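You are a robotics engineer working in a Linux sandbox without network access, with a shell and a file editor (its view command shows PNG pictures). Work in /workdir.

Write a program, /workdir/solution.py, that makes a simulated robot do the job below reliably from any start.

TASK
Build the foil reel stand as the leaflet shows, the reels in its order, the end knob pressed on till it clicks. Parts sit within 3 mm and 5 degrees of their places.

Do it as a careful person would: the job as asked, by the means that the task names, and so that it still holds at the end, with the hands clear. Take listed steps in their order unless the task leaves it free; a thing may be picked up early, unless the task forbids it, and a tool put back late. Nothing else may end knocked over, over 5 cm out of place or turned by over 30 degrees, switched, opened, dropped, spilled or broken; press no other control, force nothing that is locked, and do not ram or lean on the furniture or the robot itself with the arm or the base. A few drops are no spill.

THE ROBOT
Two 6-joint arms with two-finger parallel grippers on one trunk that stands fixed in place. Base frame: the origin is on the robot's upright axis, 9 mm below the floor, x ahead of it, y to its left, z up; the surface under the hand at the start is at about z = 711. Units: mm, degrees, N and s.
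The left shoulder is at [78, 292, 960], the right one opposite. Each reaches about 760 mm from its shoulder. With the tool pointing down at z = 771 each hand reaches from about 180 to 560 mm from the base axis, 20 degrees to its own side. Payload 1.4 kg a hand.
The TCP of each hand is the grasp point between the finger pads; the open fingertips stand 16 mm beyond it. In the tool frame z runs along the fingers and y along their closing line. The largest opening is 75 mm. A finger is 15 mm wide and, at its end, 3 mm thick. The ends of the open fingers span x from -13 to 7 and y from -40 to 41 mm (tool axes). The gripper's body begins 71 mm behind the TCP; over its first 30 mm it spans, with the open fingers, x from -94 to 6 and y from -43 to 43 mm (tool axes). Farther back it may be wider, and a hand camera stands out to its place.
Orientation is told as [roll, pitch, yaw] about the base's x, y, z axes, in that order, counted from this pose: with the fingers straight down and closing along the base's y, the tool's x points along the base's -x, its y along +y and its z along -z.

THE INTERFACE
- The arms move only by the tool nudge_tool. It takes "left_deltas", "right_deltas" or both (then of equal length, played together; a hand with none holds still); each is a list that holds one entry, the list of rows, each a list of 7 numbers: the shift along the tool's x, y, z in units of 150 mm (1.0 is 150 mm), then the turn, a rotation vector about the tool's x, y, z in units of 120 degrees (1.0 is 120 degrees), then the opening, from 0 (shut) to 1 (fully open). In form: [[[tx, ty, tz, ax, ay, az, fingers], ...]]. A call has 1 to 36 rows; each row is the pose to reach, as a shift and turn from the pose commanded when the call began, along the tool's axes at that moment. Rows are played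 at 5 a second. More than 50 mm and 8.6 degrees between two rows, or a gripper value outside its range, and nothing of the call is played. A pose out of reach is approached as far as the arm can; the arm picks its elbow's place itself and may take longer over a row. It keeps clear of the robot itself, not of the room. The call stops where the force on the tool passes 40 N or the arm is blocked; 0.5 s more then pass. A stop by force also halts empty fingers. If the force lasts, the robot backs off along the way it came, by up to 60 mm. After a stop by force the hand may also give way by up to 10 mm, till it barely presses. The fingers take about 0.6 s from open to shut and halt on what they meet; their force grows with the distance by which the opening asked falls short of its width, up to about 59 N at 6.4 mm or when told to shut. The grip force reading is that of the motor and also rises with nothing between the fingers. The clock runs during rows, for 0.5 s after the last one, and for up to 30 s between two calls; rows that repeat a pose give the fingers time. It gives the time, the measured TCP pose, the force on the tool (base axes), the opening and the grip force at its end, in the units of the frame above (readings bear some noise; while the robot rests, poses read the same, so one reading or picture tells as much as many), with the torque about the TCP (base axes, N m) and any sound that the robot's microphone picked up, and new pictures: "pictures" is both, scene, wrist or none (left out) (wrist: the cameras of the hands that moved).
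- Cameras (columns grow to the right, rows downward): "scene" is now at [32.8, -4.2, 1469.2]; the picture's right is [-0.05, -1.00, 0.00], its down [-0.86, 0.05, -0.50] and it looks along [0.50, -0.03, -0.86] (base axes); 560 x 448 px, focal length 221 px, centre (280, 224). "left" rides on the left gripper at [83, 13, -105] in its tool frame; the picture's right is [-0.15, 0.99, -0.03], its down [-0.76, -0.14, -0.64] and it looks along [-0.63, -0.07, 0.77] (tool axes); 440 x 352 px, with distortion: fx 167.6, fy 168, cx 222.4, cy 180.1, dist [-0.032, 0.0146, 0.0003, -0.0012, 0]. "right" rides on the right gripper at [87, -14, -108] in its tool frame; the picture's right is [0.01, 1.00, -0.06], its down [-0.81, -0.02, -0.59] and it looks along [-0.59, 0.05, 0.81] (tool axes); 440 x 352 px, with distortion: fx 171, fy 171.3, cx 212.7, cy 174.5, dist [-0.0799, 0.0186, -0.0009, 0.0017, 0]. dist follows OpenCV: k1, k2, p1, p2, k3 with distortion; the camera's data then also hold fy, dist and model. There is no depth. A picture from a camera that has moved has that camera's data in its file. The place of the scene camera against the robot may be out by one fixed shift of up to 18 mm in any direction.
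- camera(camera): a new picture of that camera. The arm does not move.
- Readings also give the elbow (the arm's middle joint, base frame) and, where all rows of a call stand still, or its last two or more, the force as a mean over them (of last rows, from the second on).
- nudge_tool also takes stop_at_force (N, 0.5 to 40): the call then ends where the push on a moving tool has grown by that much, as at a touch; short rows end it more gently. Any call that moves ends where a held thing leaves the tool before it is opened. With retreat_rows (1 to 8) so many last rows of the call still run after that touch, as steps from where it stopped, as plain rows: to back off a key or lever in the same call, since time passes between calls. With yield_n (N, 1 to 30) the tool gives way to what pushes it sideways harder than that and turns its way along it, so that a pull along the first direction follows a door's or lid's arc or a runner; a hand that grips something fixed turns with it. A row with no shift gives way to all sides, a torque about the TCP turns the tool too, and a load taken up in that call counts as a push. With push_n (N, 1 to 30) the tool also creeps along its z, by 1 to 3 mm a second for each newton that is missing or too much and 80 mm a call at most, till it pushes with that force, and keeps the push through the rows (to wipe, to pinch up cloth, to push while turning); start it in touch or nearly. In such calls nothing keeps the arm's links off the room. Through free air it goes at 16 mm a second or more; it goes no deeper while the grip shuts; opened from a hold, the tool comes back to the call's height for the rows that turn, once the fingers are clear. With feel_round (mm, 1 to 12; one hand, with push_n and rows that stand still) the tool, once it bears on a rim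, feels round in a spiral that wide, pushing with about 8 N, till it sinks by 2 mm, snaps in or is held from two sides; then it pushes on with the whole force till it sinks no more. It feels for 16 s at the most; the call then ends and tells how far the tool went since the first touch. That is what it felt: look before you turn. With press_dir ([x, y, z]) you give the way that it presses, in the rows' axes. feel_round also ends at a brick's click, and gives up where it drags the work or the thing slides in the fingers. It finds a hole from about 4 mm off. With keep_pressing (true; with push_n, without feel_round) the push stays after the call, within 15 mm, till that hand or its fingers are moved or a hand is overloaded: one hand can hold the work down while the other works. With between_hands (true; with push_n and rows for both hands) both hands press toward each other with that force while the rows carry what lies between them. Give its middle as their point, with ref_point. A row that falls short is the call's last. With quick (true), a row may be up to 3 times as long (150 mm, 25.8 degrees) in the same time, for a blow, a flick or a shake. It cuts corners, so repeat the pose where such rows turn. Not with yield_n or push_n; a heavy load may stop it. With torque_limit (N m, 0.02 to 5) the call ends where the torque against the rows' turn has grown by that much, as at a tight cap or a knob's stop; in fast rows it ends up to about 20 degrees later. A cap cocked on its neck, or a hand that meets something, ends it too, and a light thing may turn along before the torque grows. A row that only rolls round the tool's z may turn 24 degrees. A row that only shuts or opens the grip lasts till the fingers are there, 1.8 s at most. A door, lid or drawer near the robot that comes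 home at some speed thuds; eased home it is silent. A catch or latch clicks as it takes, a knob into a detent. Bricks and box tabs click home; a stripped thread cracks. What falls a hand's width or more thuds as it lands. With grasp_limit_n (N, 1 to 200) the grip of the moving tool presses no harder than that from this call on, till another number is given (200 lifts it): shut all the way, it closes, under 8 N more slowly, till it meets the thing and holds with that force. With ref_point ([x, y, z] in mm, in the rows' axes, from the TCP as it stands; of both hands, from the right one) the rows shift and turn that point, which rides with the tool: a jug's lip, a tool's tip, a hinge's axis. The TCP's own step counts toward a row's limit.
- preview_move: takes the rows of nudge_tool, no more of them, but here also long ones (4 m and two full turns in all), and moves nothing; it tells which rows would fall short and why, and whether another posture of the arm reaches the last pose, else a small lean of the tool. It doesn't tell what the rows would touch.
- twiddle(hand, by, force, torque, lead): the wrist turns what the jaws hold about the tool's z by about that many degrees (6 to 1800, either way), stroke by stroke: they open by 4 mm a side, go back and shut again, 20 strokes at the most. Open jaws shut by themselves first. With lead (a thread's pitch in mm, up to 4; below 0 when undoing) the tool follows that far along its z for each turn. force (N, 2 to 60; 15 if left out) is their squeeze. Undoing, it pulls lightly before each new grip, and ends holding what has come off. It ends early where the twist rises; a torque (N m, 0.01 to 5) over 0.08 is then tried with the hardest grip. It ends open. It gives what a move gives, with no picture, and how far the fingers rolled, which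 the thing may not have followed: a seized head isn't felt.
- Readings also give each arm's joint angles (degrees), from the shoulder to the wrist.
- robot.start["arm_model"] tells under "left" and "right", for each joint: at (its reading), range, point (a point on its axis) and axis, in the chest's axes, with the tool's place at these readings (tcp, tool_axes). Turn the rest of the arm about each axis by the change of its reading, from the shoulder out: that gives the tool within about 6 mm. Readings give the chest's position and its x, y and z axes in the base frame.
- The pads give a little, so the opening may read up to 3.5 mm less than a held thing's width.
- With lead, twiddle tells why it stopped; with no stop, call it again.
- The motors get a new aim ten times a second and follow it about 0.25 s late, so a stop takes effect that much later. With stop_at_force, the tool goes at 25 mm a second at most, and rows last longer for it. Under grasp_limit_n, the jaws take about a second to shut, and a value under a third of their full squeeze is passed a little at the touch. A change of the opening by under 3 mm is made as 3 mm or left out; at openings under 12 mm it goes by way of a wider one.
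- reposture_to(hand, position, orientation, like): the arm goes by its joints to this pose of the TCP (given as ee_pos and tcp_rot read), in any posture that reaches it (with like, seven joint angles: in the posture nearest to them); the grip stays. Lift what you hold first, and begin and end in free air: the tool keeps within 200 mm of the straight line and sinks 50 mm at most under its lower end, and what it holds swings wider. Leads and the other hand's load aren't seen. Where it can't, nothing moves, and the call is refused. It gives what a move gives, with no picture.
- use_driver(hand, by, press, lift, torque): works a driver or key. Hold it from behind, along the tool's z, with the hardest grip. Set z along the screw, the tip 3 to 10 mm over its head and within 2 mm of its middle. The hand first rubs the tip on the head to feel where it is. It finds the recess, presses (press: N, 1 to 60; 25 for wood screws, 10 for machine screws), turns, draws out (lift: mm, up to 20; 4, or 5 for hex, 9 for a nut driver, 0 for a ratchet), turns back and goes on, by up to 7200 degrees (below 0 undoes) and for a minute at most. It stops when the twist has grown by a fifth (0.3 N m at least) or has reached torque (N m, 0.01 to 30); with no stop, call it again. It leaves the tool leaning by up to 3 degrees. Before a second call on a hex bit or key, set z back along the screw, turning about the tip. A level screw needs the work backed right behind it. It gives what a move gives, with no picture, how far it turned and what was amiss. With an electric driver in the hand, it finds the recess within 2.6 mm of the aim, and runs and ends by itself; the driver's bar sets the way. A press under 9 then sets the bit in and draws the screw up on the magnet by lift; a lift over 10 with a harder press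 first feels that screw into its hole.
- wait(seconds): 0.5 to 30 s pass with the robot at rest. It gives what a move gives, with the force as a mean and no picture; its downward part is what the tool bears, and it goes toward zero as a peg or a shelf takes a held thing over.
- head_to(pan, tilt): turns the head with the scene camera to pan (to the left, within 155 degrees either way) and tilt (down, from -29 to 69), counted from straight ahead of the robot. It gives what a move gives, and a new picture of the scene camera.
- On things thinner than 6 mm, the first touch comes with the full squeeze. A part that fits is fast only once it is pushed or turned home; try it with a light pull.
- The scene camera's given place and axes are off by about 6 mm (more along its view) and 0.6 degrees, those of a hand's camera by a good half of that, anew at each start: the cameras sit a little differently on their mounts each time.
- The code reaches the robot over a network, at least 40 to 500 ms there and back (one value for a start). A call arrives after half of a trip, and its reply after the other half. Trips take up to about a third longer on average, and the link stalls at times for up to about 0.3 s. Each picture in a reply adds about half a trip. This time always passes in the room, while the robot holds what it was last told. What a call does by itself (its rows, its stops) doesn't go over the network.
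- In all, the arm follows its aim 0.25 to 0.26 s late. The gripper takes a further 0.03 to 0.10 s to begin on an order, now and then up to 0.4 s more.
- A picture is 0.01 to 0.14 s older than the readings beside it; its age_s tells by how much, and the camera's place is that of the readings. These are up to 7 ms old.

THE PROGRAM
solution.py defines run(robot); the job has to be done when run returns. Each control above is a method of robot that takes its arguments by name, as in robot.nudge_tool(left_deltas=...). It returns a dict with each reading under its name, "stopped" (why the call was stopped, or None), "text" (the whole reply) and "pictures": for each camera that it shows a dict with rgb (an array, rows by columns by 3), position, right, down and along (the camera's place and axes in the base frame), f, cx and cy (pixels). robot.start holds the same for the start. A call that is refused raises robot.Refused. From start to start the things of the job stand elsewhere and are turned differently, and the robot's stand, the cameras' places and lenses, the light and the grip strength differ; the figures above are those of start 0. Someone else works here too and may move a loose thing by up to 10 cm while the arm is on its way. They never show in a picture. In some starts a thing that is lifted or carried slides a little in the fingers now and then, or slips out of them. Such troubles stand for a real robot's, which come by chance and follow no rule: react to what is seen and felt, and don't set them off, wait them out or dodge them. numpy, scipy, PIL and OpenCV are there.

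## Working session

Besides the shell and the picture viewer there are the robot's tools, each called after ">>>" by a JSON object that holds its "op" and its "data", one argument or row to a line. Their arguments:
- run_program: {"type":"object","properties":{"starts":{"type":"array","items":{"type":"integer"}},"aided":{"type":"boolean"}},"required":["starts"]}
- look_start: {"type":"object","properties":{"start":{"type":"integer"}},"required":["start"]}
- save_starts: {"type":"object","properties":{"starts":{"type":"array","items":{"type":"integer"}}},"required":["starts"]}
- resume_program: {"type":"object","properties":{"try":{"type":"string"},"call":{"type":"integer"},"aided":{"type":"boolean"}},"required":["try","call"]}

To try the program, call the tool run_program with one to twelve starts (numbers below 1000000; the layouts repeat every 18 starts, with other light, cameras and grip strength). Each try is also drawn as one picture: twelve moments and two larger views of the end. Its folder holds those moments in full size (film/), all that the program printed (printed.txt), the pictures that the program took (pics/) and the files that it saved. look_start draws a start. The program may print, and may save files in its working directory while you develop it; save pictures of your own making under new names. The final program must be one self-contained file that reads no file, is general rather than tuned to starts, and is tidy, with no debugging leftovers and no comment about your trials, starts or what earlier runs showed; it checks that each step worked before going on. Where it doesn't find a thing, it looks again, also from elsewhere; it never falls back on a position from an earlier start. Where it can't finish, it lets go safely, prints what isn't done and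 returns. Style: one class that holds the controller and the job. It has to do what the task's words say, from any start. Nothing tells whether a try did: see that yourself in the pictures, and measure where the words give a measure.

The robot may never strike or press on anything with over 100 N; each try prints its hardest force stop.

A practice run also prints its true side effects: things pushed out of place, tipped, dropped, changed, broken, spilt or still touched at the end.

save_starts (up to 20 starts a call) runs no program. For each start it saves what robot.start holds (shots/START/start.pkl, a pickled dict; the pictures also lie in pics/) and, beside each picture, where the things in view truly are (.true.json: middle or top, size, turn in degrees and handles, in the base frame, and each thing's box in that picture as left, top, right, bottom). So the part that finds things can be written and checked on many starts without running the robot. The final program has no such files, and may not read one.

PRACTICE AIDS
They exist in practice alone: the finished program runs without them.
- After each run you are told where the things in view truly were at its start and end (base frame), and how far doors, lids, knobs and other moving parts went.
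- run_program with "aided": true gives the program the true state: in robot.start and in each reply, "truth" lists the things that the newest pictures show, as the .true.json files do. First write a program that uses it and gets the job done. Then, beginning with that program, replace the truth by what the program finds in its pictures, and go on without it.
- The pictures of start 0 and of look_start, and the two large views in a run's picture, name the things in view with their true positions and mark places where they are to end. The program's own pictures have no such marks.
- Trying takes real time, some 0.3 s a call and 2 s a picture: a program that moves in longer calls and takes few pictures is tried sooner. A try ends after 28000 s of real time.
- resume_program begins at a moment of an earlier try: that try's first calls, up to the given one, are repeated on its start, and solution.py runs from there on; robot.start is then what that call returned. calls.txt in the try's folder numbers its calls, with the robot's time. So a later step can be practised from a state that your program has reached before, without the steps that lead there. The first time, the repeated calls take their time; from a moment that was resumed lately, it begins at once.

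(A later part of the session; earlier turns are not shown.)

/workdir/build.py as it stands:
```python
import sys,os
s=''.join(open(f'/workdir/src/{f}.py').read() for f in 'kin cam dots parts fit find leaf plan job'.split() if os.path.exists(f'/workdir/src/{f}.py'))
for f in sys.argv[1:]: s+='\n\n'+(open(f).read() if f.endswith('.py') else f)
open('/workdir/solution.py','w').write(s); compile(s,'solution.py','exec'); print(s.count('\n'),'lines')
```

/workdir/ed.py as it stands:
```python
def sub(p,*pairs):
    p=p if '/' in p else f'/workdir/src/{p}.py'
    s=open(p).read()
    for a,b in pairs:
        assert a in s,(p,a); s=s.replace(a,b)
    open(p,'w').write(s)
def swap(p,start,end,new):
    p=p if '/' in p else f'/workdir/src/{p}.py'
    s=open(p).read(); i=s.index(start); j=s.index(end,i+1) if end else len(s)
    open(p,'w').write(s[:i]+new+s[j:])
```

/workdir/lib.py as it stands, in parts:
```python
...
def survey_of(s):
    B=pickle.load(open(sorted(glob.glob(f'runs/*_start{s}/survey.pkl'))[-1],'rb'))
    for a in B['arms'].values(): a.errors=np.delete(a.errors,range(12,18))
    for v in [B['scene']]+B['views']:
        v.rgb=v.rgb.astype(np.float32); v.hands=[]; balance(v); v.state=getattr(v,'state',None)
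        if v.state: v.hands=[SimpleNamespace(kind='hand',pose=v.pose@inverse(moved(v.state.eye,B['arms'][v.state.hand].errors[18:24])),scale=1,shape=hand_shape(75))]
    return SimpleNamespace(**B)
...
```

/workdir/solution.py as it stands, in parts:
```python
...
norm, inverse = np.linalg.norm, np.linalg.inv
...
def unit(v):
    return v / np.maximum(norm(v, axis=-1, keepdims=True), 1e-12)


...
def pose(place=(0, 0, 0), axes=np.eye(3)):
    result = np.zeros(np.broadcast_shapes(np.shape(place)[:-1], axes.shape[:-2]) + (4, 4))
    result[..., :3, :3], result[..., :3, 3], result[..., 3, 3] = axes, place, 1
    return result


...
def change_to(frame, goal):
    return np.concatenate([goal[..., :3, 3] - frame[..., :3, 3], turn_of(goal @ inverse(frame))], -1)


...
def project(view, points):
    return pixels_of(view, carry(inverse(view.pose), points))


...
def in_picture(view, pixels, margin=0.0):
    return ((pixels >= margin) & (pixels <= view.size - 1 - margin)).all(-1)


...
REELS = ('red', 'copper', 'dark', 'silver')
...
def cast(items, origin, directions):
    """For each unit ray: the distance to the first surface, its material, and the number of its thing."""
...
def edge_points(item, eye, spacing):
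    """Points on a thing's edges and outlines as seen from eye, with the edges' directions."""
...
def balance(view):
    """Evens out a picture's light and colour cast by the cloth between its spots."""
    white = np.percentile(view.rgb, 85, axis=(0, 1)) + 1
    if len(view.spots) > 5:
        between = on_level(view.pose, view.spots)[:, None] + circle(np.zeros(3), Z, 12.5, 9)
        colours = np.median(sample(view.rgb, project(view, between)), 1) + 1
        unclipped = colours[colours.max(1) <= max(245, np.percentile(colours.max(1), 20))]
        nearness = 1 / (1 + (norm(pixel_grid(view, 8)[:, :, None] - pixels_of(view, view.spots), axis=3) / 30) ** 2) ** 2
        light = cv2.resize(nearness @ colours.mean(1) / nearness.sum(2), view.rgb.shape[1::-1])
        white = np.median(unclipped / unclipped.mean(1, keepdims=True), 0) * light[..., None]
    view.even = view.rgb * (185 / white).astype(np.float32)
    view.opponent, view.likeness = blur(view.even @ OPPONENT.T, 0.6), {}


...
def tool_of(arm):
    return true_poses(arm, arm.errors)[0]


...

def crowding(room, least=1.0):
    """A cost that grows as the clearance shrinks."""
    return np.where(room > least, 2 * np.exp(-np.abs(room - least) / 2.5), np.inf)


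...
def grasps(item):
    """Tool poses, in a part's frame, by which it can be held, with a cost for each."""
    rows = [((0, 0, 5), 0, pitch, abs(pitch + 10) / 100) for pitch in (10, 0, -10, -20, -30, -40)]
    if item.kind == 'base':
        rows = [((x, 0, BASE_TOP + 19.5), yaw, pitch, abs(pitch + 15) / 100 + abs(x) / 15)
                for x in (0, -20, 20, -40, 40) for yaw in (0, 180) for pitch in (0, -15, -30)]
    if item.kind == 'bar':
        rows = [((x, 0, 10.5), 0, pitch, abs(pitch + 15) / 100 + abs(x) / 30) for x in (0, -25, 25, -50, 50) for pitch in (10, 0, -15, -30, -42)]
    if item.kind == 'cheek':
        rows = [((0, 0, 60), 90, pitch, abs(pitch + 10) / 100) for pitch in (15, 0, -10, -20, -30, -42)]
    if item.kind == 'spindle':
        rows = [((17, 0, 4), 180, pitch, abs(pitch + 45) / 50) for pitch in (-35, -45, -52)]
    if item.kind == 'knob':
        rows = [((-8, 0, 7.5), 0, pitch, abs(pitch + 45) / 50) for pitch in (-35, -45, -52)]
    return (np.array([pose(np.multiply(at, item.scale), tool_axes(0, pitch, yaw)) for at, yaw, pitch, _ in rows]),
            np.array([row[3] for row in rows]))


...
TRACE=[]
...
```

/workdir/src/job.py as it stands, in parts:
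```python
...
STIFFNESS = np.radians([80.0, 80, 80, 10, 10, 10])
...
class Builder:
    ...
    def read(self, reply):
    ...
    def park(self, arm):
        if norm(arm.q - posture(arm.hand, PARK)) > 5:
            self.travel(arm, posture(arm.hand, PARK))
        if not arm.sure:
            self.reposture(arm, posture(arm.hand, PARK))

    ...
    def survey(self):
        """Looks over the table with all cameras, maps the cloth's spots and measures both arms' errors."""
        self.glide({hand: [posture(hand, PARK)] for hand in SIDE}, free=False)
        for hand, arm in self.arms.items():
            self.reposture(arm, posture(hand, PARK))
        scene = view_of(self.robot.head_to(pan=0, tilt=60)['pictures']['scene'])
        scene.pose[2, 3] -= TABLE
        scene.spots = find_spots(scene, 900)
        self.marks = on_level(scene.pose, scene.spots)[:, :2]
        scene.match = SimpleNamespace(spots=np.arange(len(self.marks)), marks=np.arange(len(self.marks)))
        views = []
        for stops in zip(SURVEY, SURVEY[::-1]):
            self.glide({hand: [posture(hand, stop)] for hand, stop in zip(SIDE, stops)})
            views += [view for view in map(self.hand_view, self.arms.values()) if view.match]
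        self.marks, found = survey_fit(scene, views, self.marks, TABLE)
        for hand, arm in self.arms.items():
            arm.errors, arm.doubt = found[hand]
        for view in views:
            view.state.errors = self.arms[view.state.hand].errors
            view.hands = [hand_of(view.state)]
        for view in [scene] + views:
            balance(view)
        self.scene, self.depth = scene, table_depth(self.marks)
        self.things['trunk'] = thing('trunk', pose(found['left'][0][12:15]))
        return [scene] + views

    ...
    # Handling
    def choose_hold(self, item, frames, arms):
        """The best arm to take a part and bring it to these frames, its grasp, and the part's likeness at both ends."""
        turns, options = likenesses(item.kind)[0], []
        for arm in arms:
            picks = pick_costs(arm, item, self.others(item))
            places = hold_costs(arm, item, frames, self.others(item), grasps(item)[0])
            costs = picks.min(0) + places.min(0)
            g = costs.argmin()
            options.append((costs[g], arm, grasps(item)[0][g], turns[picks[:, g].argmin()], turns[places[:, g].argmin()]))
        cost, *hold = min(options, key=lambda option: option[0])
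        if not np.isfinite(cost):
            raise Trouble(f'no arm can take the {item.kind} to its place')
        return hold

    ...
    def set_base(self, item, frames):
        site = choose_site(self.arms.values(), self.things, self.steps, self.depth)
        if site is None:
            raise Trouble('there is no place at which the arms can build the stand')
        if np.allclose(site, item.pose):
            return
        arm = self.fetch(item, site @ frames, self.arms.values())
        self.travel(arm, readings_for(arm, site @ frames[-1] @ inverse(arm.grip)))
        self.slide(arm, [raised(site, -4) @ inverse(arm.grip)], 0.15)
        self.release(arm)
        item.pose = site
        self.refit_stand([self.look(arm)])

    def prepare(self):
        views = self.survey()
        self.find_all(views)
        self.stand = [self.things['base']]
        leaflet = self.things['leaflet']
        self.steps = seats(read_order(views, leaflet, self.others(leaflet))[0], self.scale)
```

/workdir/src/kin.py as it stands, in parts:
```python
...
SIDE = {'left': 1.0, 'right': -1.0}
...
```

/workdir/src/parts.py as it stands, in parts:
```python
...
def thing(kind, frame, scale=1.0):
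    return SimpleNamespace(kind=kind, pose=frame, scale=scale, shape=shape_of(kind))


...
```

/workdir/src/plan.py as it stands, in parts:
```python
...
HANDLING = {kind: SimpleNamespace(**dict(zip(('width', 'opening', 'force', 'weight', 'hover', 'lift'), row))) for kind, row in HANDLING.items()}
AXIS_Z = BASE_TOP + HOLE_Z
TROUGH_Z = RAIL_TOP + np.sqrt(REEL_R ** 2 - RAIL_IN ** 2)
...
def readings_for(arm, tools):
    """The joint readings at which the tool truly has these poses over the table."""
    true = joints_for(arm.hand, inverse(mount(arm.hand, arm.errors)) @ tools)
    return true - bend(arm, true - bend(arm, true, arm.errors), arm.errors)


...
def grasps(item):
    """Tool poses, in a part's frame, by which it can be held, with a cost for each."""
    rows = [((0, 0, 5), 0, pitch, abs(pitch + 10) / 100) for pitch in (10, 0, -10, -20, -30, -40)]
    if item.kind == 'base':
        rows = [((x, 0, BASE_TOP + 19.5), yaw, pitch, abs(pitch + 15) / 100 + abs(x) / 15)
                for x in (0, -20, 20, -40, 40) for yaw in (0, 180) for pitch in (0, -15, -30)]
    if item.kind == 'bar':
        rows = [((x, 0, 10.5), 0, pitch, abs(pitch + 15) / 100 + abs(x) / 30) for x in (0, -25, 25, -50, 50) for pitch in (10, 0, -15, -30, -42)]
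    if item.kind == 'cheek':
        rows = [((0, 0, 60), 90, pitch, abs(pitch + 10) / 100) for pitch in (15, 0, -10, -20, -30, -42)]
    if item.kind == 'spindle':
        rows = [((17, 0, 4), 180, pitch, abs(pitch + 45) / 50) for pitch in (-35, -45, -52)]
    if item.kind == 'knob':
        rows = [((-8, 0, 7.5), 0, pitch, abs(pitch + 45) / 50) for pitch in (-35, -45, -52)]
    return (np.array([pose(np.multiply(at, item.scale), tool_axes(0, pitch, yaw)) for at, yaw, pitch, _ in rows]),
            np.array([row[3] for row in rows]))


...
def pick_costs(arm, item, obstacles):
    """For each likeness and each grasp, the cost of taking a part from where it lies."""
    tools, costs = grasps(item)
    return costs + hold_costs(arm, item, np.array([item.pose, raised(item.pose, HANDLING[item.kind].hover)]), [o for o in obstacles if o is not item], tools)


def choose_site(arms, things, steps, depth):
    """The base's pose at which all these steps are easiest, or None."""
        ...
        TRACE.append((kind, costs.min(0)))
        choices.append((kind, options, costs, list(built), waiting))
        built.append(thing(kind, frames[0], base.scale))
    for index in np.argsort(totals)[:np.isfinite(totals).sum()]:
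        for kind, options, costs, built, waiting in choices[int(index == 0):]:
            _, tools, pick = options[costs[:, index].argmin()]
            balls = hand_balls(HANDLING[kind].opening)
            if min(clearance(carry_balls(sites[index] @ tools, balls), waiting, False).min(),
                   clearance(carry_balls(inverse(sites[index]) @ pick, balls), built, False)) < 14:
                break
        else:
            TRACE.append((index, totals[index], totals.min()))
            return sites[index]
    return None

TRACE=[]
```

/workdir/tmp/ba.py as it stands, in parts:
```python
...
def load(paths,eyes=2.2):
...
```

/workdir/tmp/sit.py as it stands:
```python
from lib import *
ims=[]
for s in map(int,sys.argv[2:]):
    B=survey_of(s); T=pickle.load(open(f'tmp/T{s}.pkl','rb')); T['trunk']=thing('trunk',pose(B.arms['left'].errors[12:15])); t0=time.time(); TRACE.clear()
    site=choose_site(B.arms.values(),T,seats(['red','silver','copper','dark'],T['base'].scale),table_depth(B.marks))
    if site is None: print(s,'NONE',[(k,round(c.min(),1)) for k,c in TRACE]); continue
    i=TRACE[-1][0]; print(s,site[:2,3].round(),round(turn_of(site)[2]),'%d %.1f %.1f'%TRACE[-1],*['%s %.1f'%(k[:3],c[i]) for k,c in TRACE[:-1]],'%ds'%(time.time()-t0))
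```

```bash
cd /workdir && python3 - <<'E'
from ed import *
sub('plan',("least=1.0","least=-0.5"),("(17, 0, 4)","(18.5, 0, 5)"),("(-8, 0, 7.5)","(-8, 0, 8.5)"))
E
cat > tmp/dev.py <<'E'
import pickle, os, traceback, functools, time as _time
np.set_printoptions(precision=1,suppress=True,linewidth=200)
LOG=open('log.txt','w'); DEPTH=[0]
def log(*a): print(' '*DEPTH[0],*a,file=LOG,flush=True)
class Count:
    def __init__(s,r,n): s.r=r; s.n=n; s.start=r.start; s.Refused=r.Refused
    def __getattr__(s,k):
        def f(**o):
            s.n+=1; r=getattr(s.r,k)(**o)
            odd=[l for l in r['text'].split('\n') if l and not l.startswith(('time','left_','right_','chest','head','pics','pict'))]
            if odd or r.get('stopped'): log('!!',s.n,k,r.get('stopped'),odd)
            return r
        return f
def overlay(v,items,sc=2):
    im=cv2.resize(np.clip(v.rgb,0,255).astype(np.uint8),None,fx=sc,fy=sc,interpolation=cv2.INTER_CUBIC); eye=v.pose[:3,3]
    for it in items:
        P,_=edge_points(it,eye,max(1,2*norm(it.pose[:3,3]-eye)/v.focal[0])); d,_,_=cast(items+v.hands,eye,unit(P-eye))
        p=project(v,P[d>norm(P-eye,axis=1)-2]); p=p[in_picture(v,p)]
        for x,y in ((p+.5)*sc).astype(int): im[y,x]=(0,255,255)
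    return im[::-1,::-1,::-1] if v.state else im[...,::-1]
class Dev(Builder):
    def checkpoint(s,name,**more):
        d={k:v for k,v in vars(s).items() if k not in('robot','reply')}; d['calls']=s.robot.n; d.update(more)
        pickle.dump(d,open(f'ck_{s.robot.n}.pkl','wb')); log('== CK',s.robot.n,name,'t',s.reply['time'] if hasattr(s,'reply') else '')
    def look(s,arm):
        v=super().look(arm); v.n=s.robot.n
        if not v.match or norm(v.surprise[:3])>2.5: log(v.n,'look',arm.hand,len(v.spots),v.match and v.surprise)
        return v
    def refit(s,items,views,*d,**k):
        f=super().refit(items,views,*d,**k)
        log(s.robot.n,'fit',items[0].kind,f and '%.2f/%d %s'%(f.share,f.count,change_to(pose(),pose()) + np.kron(np.eye(2),(k.get('axes') if k.get('axes') is not None else items[0].pose)[:3,:3].T)@f.change))
        for v in views:
            if hasattr(v,'n'): pickle.dump((SimpleNamespace(**{k:(x.astype(np.uint8) if k=='rgb' else x) for k,x in vars(v).items() if k not in('even','opponent','likeness')}),s.things),open(f'v{v.n}.pkl','wb'))
        return f
    def settle(s,arm,goal,*a,**k):
        n=s.robot.n; e0=change_to(tool_of(arm),goal); r=super().settle(arm,goal,*a,**k); log(s.robot.n,'settle',e0,s.robot.n-n,'->%.1f'%r); return r
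    def slide(s,arm,tools,*a,**k):
        r=super().slide(arm,tools,*a,**k); e=change_to(tools[-1],tool_of(arm))
        if norm(e)>2.5: log(s.robot.n,'slide',np.kron(np.eye(2),s.stand[0].pose[:3,:3].T)@e)
        return r
    def fingers(s,arm,o,*a,**k):
        t=tool_of(arm); r=super().fingers(arm,o,*a,**k); log(s.robot.n,'fingers',arm.hand,o,arm.gap,s.reply[arm.hand+'_gripper_force'],change_to(t,tool_of(arm))[:3]); return r
    def do_step(s,k):
        s.checkpoint(s.steps[k][0],k=k); return super().do_step(k)
def run(robot):
    cfg={'ck':None,'last':99,'code':None}; exec(open('/workdir/tmp/cfg.py').read(),cfg)
    try:
        if cfg['ck']:
            b=Dev.__new__(Dev); vars(b).update(pickle.load(open(cfg['ck'],'rb'))); b.robot=Count(robot,b.calls); b.reply=robot.start; first=b.k
        else:
            b=Dev(Count(robot,0)); b.prepare(); first=0; log([n for n,_ in b.steps[3:7]],round(b.scale,3))
        if cfg['code']: exec(cfg['code'],globals(),locals())
        for k in range(first,min(len(b.steps),cfg['last']+1)): b.do_step(k)
        b.checkpoint('end',k=cfg['last']+1)
        if cfg['last']==99: b.finish()
    except Exception:
        log(traceback.format_exc()[-900:]); print('failed')
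E
cat > go.sh <<'E'
#!/bin/bash
# go.sh LAST [run call]
cd /workdir; echo "last=$1" > tmp/cfg.py; [ -n "$2" ] && echo "ck='/workdir/runs/$2/ck_$3.pkl'" >> tmp/cfg.py; python3 build.py tmp/dev.py; python3 -m pyflakes solution.py 2>/dev/null | head
E
cat > lg <<'E'
#!/bin/bash
cd /workdir; d=$(ls -d runs/*${1:+_start$1} | sort | tail -1); echo $d; tail -n ${2:-200} $d/log.txt | sed 's/  */ /g; s/-0\. /0 /g; s/\. / /g; s/\[ /[/'
E
chmod +x go.sh lg
cat >> src/job.py <<'E'

    def do_step(self, k):
        name, frames = self.steps[k]
        item = self.things[name]
        getattr(self, 'set_reel' if item.kind in REELS else 'set_' + item.kind)(item, frames)
E
./py tmp/sit.py x $(seq 0 17) | cut -c1-200; ./go.sh 2
```

```text
0 [500. -60.] -105 105 12.1 11.8 bas 0.2 che 0.4 che 0.3 red 1.9 dar 1.4 cop 1.0 sil 1.3 spi 2.6 kno 1.5 bar 0.6 2s
1 NONE [('base', np.float64(0.1)), ('cheek', np.float64(0.4)), ('cheek', np.float64(0.3)), ('red', np.float64(0.5)), ('dark', np.float64(1.1)), ('copper', np.float64(0.3)), ('silver', np.float64(0.7))
2 NONE [('base', np.float64(0.2)), ('cheek', np.float64(0.2)), ('cheek', np.float64(0.2)), ('red', np.float64(0.8)), ('dark', np.float64(0.8)), ('copper', np.float64(0.6)), ('silver', np.float64(0.8))
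3 [460. 120.] -90 16 11.0 11.0 bas 1.8 che 0.2 che 0.1 red 0.5 dar 1.4 cop 0.9 sil 0.9 spi 1.7 kno 1.5 bar 0.7 2s
4 NONE [('base', np.float64(0.2)), ('cheek', np.float64(0.3)), ('cheek', np.float64(0.3)), ('red', np.float64(0.6)), ('dark', np.float64(1.4)), ('copper', np.float64(0.3)), ('silver', np.float64(0.6))
5 [540. -60.] -105 55 18.3 18.3 bas 0.5 che 0.9 che 0.4 red 2.3 dar 1.4 cop 1.2 sil 2.1 spi 5.3 kno 2.0 bar 0.9 2s
6 [540. -60.] -105 201 14.9 14.0 bas 0.3 che 0.8 che 0.4 red 2.1 dar 1.5 cop 1.3 sil 2.3 spi 2.4 kno 1.8 bar 0.7 2s
7 [480. 120.] -105 53 13.0 13.0 bas 1.5 che 0.1 che 0.1 red 0.6 dar 1.1 cop 0.8 sil 1.0 spi 2.1 kno 3.7 bar 0.7 2s
8 NONE [('base', np.float64(0.6)), ('cheek', np.float64(0.6)), ('cheek', np.float64(0.4)), ('red', np.float64(0.8)), ('dark', np.float64(1.2)), ('copper', np.float64(0.5)), ('silver', np.float64(1.1))
9 [460.   0.] -105 15 16.5 15.5 bas 1.2 che 0.3 che 0.2 red 0.7 dar 1.7 cop 0.9 sil 0.8 spi 6.2 kno 1.6 bar 0.9 2s
10 NONE [('base', np.float64(inf)), ('cheek', np.float64(0.2)), ('cheek', np.float64(0.2)), ('red', np.float64(0.9)), ('dark', np.float64(1.0)), ('copper', np.float64(0.7)), ('silver', np.float64(1.1)
11 [480. 140.] -75 38 11.0 8.7 bas 0.5 che 0.2 che 0.1 red 0.5 dar 1.7 cop 0.9 sil 0.9 spi 3.1 kno 1.2 bar 0.6 2s
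12 NONE [('base', np.float64(0.0)), ('cheek', np.float64(0.6)), ('cheek', np.float64(0.4)), ('red', np.float64(0.4)), ('dark', np.float64(1.1)), ('copper', np.float64(0.3)), ('silver', np.float64(0.5)
13 NONE [('base', np.float64(0.2)), ('cheek', np.float64(0.3)), ('cheek', np.float64(0.3)), ('red', np.float64(1.2)), ('dark', np.float64(1.4)), ('copper', np.float64(0.9)), ('silver', np.float64(0.9)
14 NONE [('base', np.float64(0.0)), ('cheek', np.float64(0.2)), ('cheek', np.float64(0.2)), ('red', np.float64(0.6)), ('dark', np.float64(0.9)), ('copper', np.float64(0.4)), ('silver', np.float64(0.8)
15 NONE [('base', np.float64(0.1)), ('cheek', np.float64(0.3)), ('cheek', np.float64(0.3)), ('red', np.float64(0.9)), ('dark', np.float64(1.2)), ('copper', np.float64(0.8)), ('silver', np.float64(1.0)
16 NONE [('base', np.float64(0.0)), ('cheek', np.float64(0.4)), ('cheek', np.float64(0.3)), ('red', np.float64(0.7)), ('dark', np.float64(1.4)), ('copper', np.float64(0.4)), ('silver', np.float64(1.0)
17 NONE [('base', np.float64(0.2)), ('cheek', np.float64(0.2)), ('cheek', np.float64(0.1)), ('red', np.float64(0.5)), ('dark', np.float64(0.8)), ('copper', np.float64(0.3)), ('silver', np.float64(0.8)
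1501 lines
```

>>> {"op": "run_program", "data": {
  "starts": [17]
}}

```text
start 17: the program ran to its end; ended at 3 s after 1 calls; force stops 0; side effects: none; picture: runs/015_start17/film.png
truly, at the start (base frame, mm): reel stand base middle [499.0, -58.0, 707.0], turned -80.0 degrees; stand cheek middle [466.0, 203.0, 750.0], turned -90.0 degrees; stand cheek middle [468.0, 136.0, 750.0], turned -92.0 degrees; copper foil reel middle [312.0, 118.0, 726.0], turned -114.0 degrees; silver foil reel middle [311.0, 242.0, 726.0], turned 85.0 degrees; red foil reel middle [312.0, 56.0, 726.0], turned -114.0 degrees; dark foil reel middle [311.0, 180.0, 726.0], turned -118.0 degrees; steel spindle middle [285.0, -280.0, 713.0], turned -1.0 degrees; top bar middle [417.0, -330.0, 701.0], turned -16.0 degrees; blue end knob middle [283.0, -77.0, 709.0], turned -90.0 degrees; leaflet middle [692.0, -127.0, 834.0], turned -92.0 degrees
truly, at the end (base frame, mm): reel stand base middle [499.0, -58.0, 707.0], turned -80.0 degrees; stand cheek middle [466.0, 203.0, 750.0], turned -90.0 degrees; stand cheek middle [468.0, 136.0, 750.0], turned -92.0 degrees; copper foil reel middle [312.0, 118.0, 726.0], turned -114.0 degrees; silver foil reel middle [311.0, 242.0, 726.0], turned 85.0 degrees; red foil reel middle [312.0, 56.0, 726.0], turned -114.0 degrees; dark foil reel middle [311.0, 180.0, 726.0], turned -118.0 degrees; steel spindle middle [285.0, -280.0, 713.0], turned -1.0 degrees; top bar middle [417.0, -330.0, 701.0], turned -16.0 degrees; blue end knob middle [283.0, -77.0, 709.0], turned -90.0 degrees
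failed
```

```bash
cd /workdir && ./lg
```

```text
runs/015_start17
 !! 1 nudge_tool None ["left joints allow a turn about the tool's z of: [100.0, -150.0]", "right joints allow a turn about the tool's z of: [150.0, -100.0]"]
 Traceback (most recent call last):
 File "solution.py", line 1495, in run
 b=Dev(Count(robot,0)); b.prepare(); first=0; log([n for n,_ in b.steps[3:7]],round(b.scale,3))
 ~~~~~~~~~^^
 File "solution.py", line 1433, in prepare
 views = self.survey()
 File "solution.py", line 1259, in survey
 self.glide({hand: [posture(hand, PARK)] for hand in SIDE}, free=False)
 ~~~~~~~~~~^^^^^^^^^^^^^^^^^^^^^^^^^^^^^^^^^^^^^^^^^^^^^^^^^^^^^^^^^^^^
 File "solution.py", line 1145, in glide
 arm.lag = np.clip(arm.lag + 0.3 * taught * (arm.aim - arm.q + arm.load / STIFFNESS - arm.lag), LAG - 0.7, LAG + 0.7)
 ^^^^^^^^
AttributeError: 'types.SimpleNamespace' object has no attribute 'load'
```

```bash
cd /workdir && python3 - <<'E'
from ed import *
sub('job',(" + arm.load / STIFFNESS",""))
sub('/workdir/tmp/dev.py',("'left_','right_',","'left_','right_','left joints','right joints',"))
sub('/workdir/tmp/sit.py',("[(k,round(c.min(),1)) for k,c in TRACE]","*['%s %.1f/%d'%(k[:3],c.min(),np.isfinite(c).sum()) for k,c in TRACE]"))
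E
./py tmp/sit.py x 1 2 4 8 13 14 15 17; cat > tmp/t.py <<'E'
from lib import *
for s in range(18):
    B=survey_of(s); T=pickle.load(open(f'tmp/T{s}.pkl','rb')); T['trunk']=thing('trunk',pose(B.arms['left'].errors[12:15])); out=[]
    for n,h in (('spindle','right'),('knob','left')):
        arm=B.arms[h]; g=T[n].pose@grasps(T[n])[0][1]; out+=[readings_for(arm,g).round(),pick_costs(arm,T[n],T.values()).min(0).round(1)]
    print(s,*out)
E
./py tmp/t.py
```

```text
1 NONE bas 0.1/403 che 0.4/419 che 0.3/410 red 0.5/370 dar 1.1/414 cop 0.3/414 sil 0.7/415 spi inf/0 kno 1.3/321 bar 0.9/403
2 NONE bas 0.2/171 che 0.2/98 che 0.2/271 red 0.8/448 dar 0.8/259 cop 0.6/537 sil 0.8/537 spi inf/0 kno 1.1/423 bar 0.6/450
4 NONE bas 0.2/353 che 0.3/38 che 0.3/356 red 0.6/332 dar 1.4/355 cop 0.3/356 sil 0.6/355 spi inf/0 kno 0.9/284 bar 2.7/351
8 NONE bas 0.6/159 che 0.6/1 che 0.4/176 red 0.8/128 dar 1.2/166 cop 0.5/177 sil 1.1/177 spi 6.3/68 kno 1.2/110 bar 0.7/148
13 NONE bas 0.2/209 che 0.3/43 che 0.3/150 red 1.2/387 dar 1.4/256 cop 0.9/539 sil 0.9/407 spi inf/0 kno 1.0/328 bar 0.7/425
14 NONE bas 0.0/280 che 0.2/286 che 0.2/239 red 0.6/281 dar 0.9/286 cop 0.4/286 sil 0.8/286 spi inf/0 kno 1.1/256 bar 0.7/283
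15 NONE bas 0.1/338 che 0.3/105 che 0.3/263 red 0.9/505 dar 1.2/355 cop 0.8/536 sil 1.0/440 spi 2.6/217 kno 1.1/420 bar 0.9/518
17 NONE bas 0.2/293 che 0.2/291 che 0.1/282 red 0.5/293 dar 0.8/291 cop 0.3/293 sil 0.8/293 spi inf/0 kno 1.2/277 bar 0.8/291
0 [ -35.   34.  133.   34.   49. -119.] [1.8 3.4 inf] [ 41.  46. 108.  -3.  50. -51.] [inf inf inf]
1 [ -59.   42.  120.   60.   63. -148.] [inf inf inf] [ 62.  50. 100.  -9.  65. -31.] [inf inf inf]
2 [ -18.   63.   76.   70.   54. -132.] [inf inf inf] [ 44.  48. 114. -21.  68. -21.] [inf inf inf]
3 [   0.   49.  103.   44.   49. -109.] [1.  1.6 inf] [ 28.  36. 139. -26.  57. -36.] [inf inf inf]
4 [ -55.   40.  125.   52.   62. -139.] [inf inf inf] [ 54.  49. 105.  -7.  57. -34.] [inf inf inf]
5 [ -30.   49.  104.   49.   52. -126.] [4.3 inf inf] [ 41.  58.  88.   5.  54. -41.] [inf inf inf]
6 [ -33.   42.  123.   35.   50. -117.] [1.5 2.4 inf] [ 41.  56.  92.   6.  51. -48.] [inf inf inf]
7 [  -5.   53.   93.   52.   47. -112.] [1.3 2.2 inf] [ 34.  37. 136. -34.  62. -31.] [inf inf inf]
8 [ -41.   50.  100.   59.   55. -131.] [5.5 inf inf] [ 50.  55.  92.  -5.  60. -34.] [inf inf inf]
9 [ -18.   46.  107.   53.   50. -126.] [5.4 inf inf] [ 41.  40. 123. -18.  61. -33.] [inf inf inf]
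10 [ -16.   56.   87.   56.   48. -117.] [1.8 3.6 inf] [ 35.  48. 107. -13.  56. -42.] [inf inf inf]
11 [  -3.   46.  108.   44.   49. -115.] [1.4 2.6 inf] [ 35.  34. 144. -36.  63. -30.] [inf inf inf]
12 [ -56.   51.  100.   65.   62. -149.] [inf inf inf] [ 56.  61.  77.   4.  59. -31.] [inf inf inf]
13 [ -26.   53.   91.   59.   51. -129.] [inf inf inf] [ 41.  51.  98.  -5.  59. -33.] [inf inf inf]
14 [ -36.   44.  117.   48.   56. -137.] [inf inf inf] [ 50.  46. 114. -16.  63. -30.] [inf inf inf]
15 [ -37.   31.  142.   28.   49. -120.] [1.8 3.2 inf] [ 43.  46. 110.  -1.  51. -54.] [inf inf inf]
16 [ -46.   44.  116.   53.   55. -135.] [inf inf inf] [ 50.  53.  96.  -2.  57. -40.] [inf inf inf]
17 [ -37.   41.  128.   39.   55. -139.] [inf inf inf] [ 51.  44. 124. -26.  62. -28.] [inf inf inf]
```

```bash
cd /workdir && python3 - <<'E'
from ed import *
sub('plan',("for pitch in (-35, -45, -52)]\n    if item.kind == 'knob'","for pitch in (-38, -45)] + [((16.5, 0, 5), 0, pitch, (32 - pitch) / 50) for pitch in (12, 22, 32)]\n    if item.kind == 'knob'"),
("(-35, -45, -52)","(-30, -38, -45)"),
("        for arm in arms:\n            picks","        for arm in [arms[hand] for hand in HANDS.get(kind, SIDE)]:\n            picks"),
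("AXIS_Z = ","HANDS = {'spindle': ['right'], 'knob': ['left']}\nAXIS_Z = "),
("False)) < 14:\n","False)) < 14:\n                FAILS.append(kind)\n"),("TRACE=[]","TRACE=[];FAILS=[]"))
sub('/workdir/tmp/sit.py',("B.arms.values()","B.arms"),("; continue",";print(np.unique(FAILS,return_counts=True)); continue"),("TRACE.clear()","TRACE.clear(); FAILS.clear()"))
sub('job',("choose_site(self.arms.values()","choose_site(self.arms"),(", self.arms.values())\n        self.travel",")\n        self.travel"),("item, frames, arms)","item, frames)"),
("        for arm in arms:\n            picks","        for arm in [self.arms[hand] for hand in HANDS.get(item.kind, SIDE)]:\n            picks"))
E
./py tmp/sit.py x $(seq 0 17)
```

```text
0 [ 440. -120.] -105 7 10.6 10.6 bas 0.2 che 0.7 che 0.3 red 1.5 dar 1.4 cop 1.0 sil 1.1 spi 1.3 kno 1.2 bar 0.6 2s
1 [ 374. -297.] -97 0 8.7 8.7 bas 0.3 che 1.1 che 0.4 red 0.9 dar 1.4 cop 0.5 sil 0.9 spi 1.0 kno 1.4 bar 1.1 2s
2 NONE bas 0.2/171 che 0.2/98 che 0.2/271 red 0.8/448 dar 0.8/259 cop 0.6/537 sil 0.8/537 spi 1.0/199 kno 1.1/429 bar 0.6/450
(array([], dtype=float64), array([], dtype=int64))
3 [480. 140.] -75 55 10.5 10.5 bas 1.9 che 0.2 che 0.1 red 0.6 dar 1.6 cop 0.9 sil 0.9 spi 1.5 kno 1.2 bar 0.7 2s
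4 [ 440. -120.] -105 122 11.5 11.5 bas 0.2 che 0.7 che 0.3 red 1.3 dar 1.4 cop 0.4 sil 0.6 spi 1.4 kno 1.1 bar 3.0 2s
5 [540. -60.] -105 55 15.1 15.1 bas 0.5 che 0.9 che 0.4 red 2.3 dar 1.4 cop 1.2 sil 2.1 spi 2.1 kno 2.0 bar 0.9 2s
6 [540. -60.] -105 201 14.8 13.9 bas 0.3 che 0.8 che 0.4 red 2.1 dar 1.5 cop 1.3 sil 2.3 spi 2.4 kno 1.8 bar 0.7 2s
7 [480. 120.] -105 53 12.8 12.8 bas 1.5 che 0.1 che 0.1 red 0.6 dar 1.1 cop 0.8 sil 1.0 spi 1.9 kno 3.7 bar 0.7 2s
8 NONE bas 0.6/159 che 0.6/1 che 0.4/176 red 0.8/128 dar 1.2/166 cop 0.5/177 sil 1.1/177 spi 0.9/110 kno 1.2/110 bar 0.7/148
(array([], dtype=float64), array([], dtype=int64))
9 [460.   0.] -105 15 16.7 10.4 bas 1.2 che 0.3 che 0.2 red 0.7 dar 1.7 cop 0.9 sil 0.8 spi 6.3 kno 1.6 bar 0.9 2s
10 NONE bas inf/0 che 0.2/60 che 0.2/110 red 0.9/106 dar 1.0/62 cop 0.7/117 sil 1.1/109 spi 1.2/94 kno 1.5/104 bar 1.4/63
(array([], dtype=float64), array([], dtype=int64))
11 [480. 140.] -75 38 9.3 8.6 bas 0.5 che 0.2 che 0.1 red 0.5 dar 1.7 cop 0.9 sil 0.9 spi 1.4 kno 1.2 bar 0.6 2s
12 [ 440. -280.] -90 28 8.8 8.8 bas 0.3 che 0.7 che 0.4 red 0.7 dar 1.3 cop 0.5 sil 1.0 spi 1.1 kno 1.0 bar 0.9 2s
13 NONE bas 0.2/209 che 0.3/43 che 0.3/150 red 1.2/387 dar 1.4/256 cop 0.9/539 sil 0.9/407 spi 0.8/226 kno 1.0/329 bar 0.7/425
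(array([], dtype=float64), array([], dtype=int64))
14 [460. -60.] -90 99 8.7 8.5 bas 0.1 che 0.6 che 0.2 red 1.3 dar 1.2 cop 0.5 sil 0.9 spi 0.8 kno 1.2 bar 0.7 2s
15 NONE bas 0.1/338 che 0.3/105 che 0.3/263 red 0.9/505 dar 1.2/355 cop 0.8/536 sil 1.0/440 spi 0.8/359 kno 1.1/426 bar 0.9/518
(array([], dtype=float64), array([], dtype=int64))
16 [ 480. -100.] -105 168 11.6 11.6 bas 0.1 che 0.8 che 0.4 red 1.9 dar 1.5 cop 0.5 sil 1.1 spi 1.6 kno 1.3 bar 1.0 2s
17 [420. -40.] -90 129 8.1 8.1 bas 0.2 che 0.4 che 0.1 red 0.7 dar 1.2 cop 0.4 sil 0.8 spi 1.0 kno 1.3 bar 0.8 2s
```

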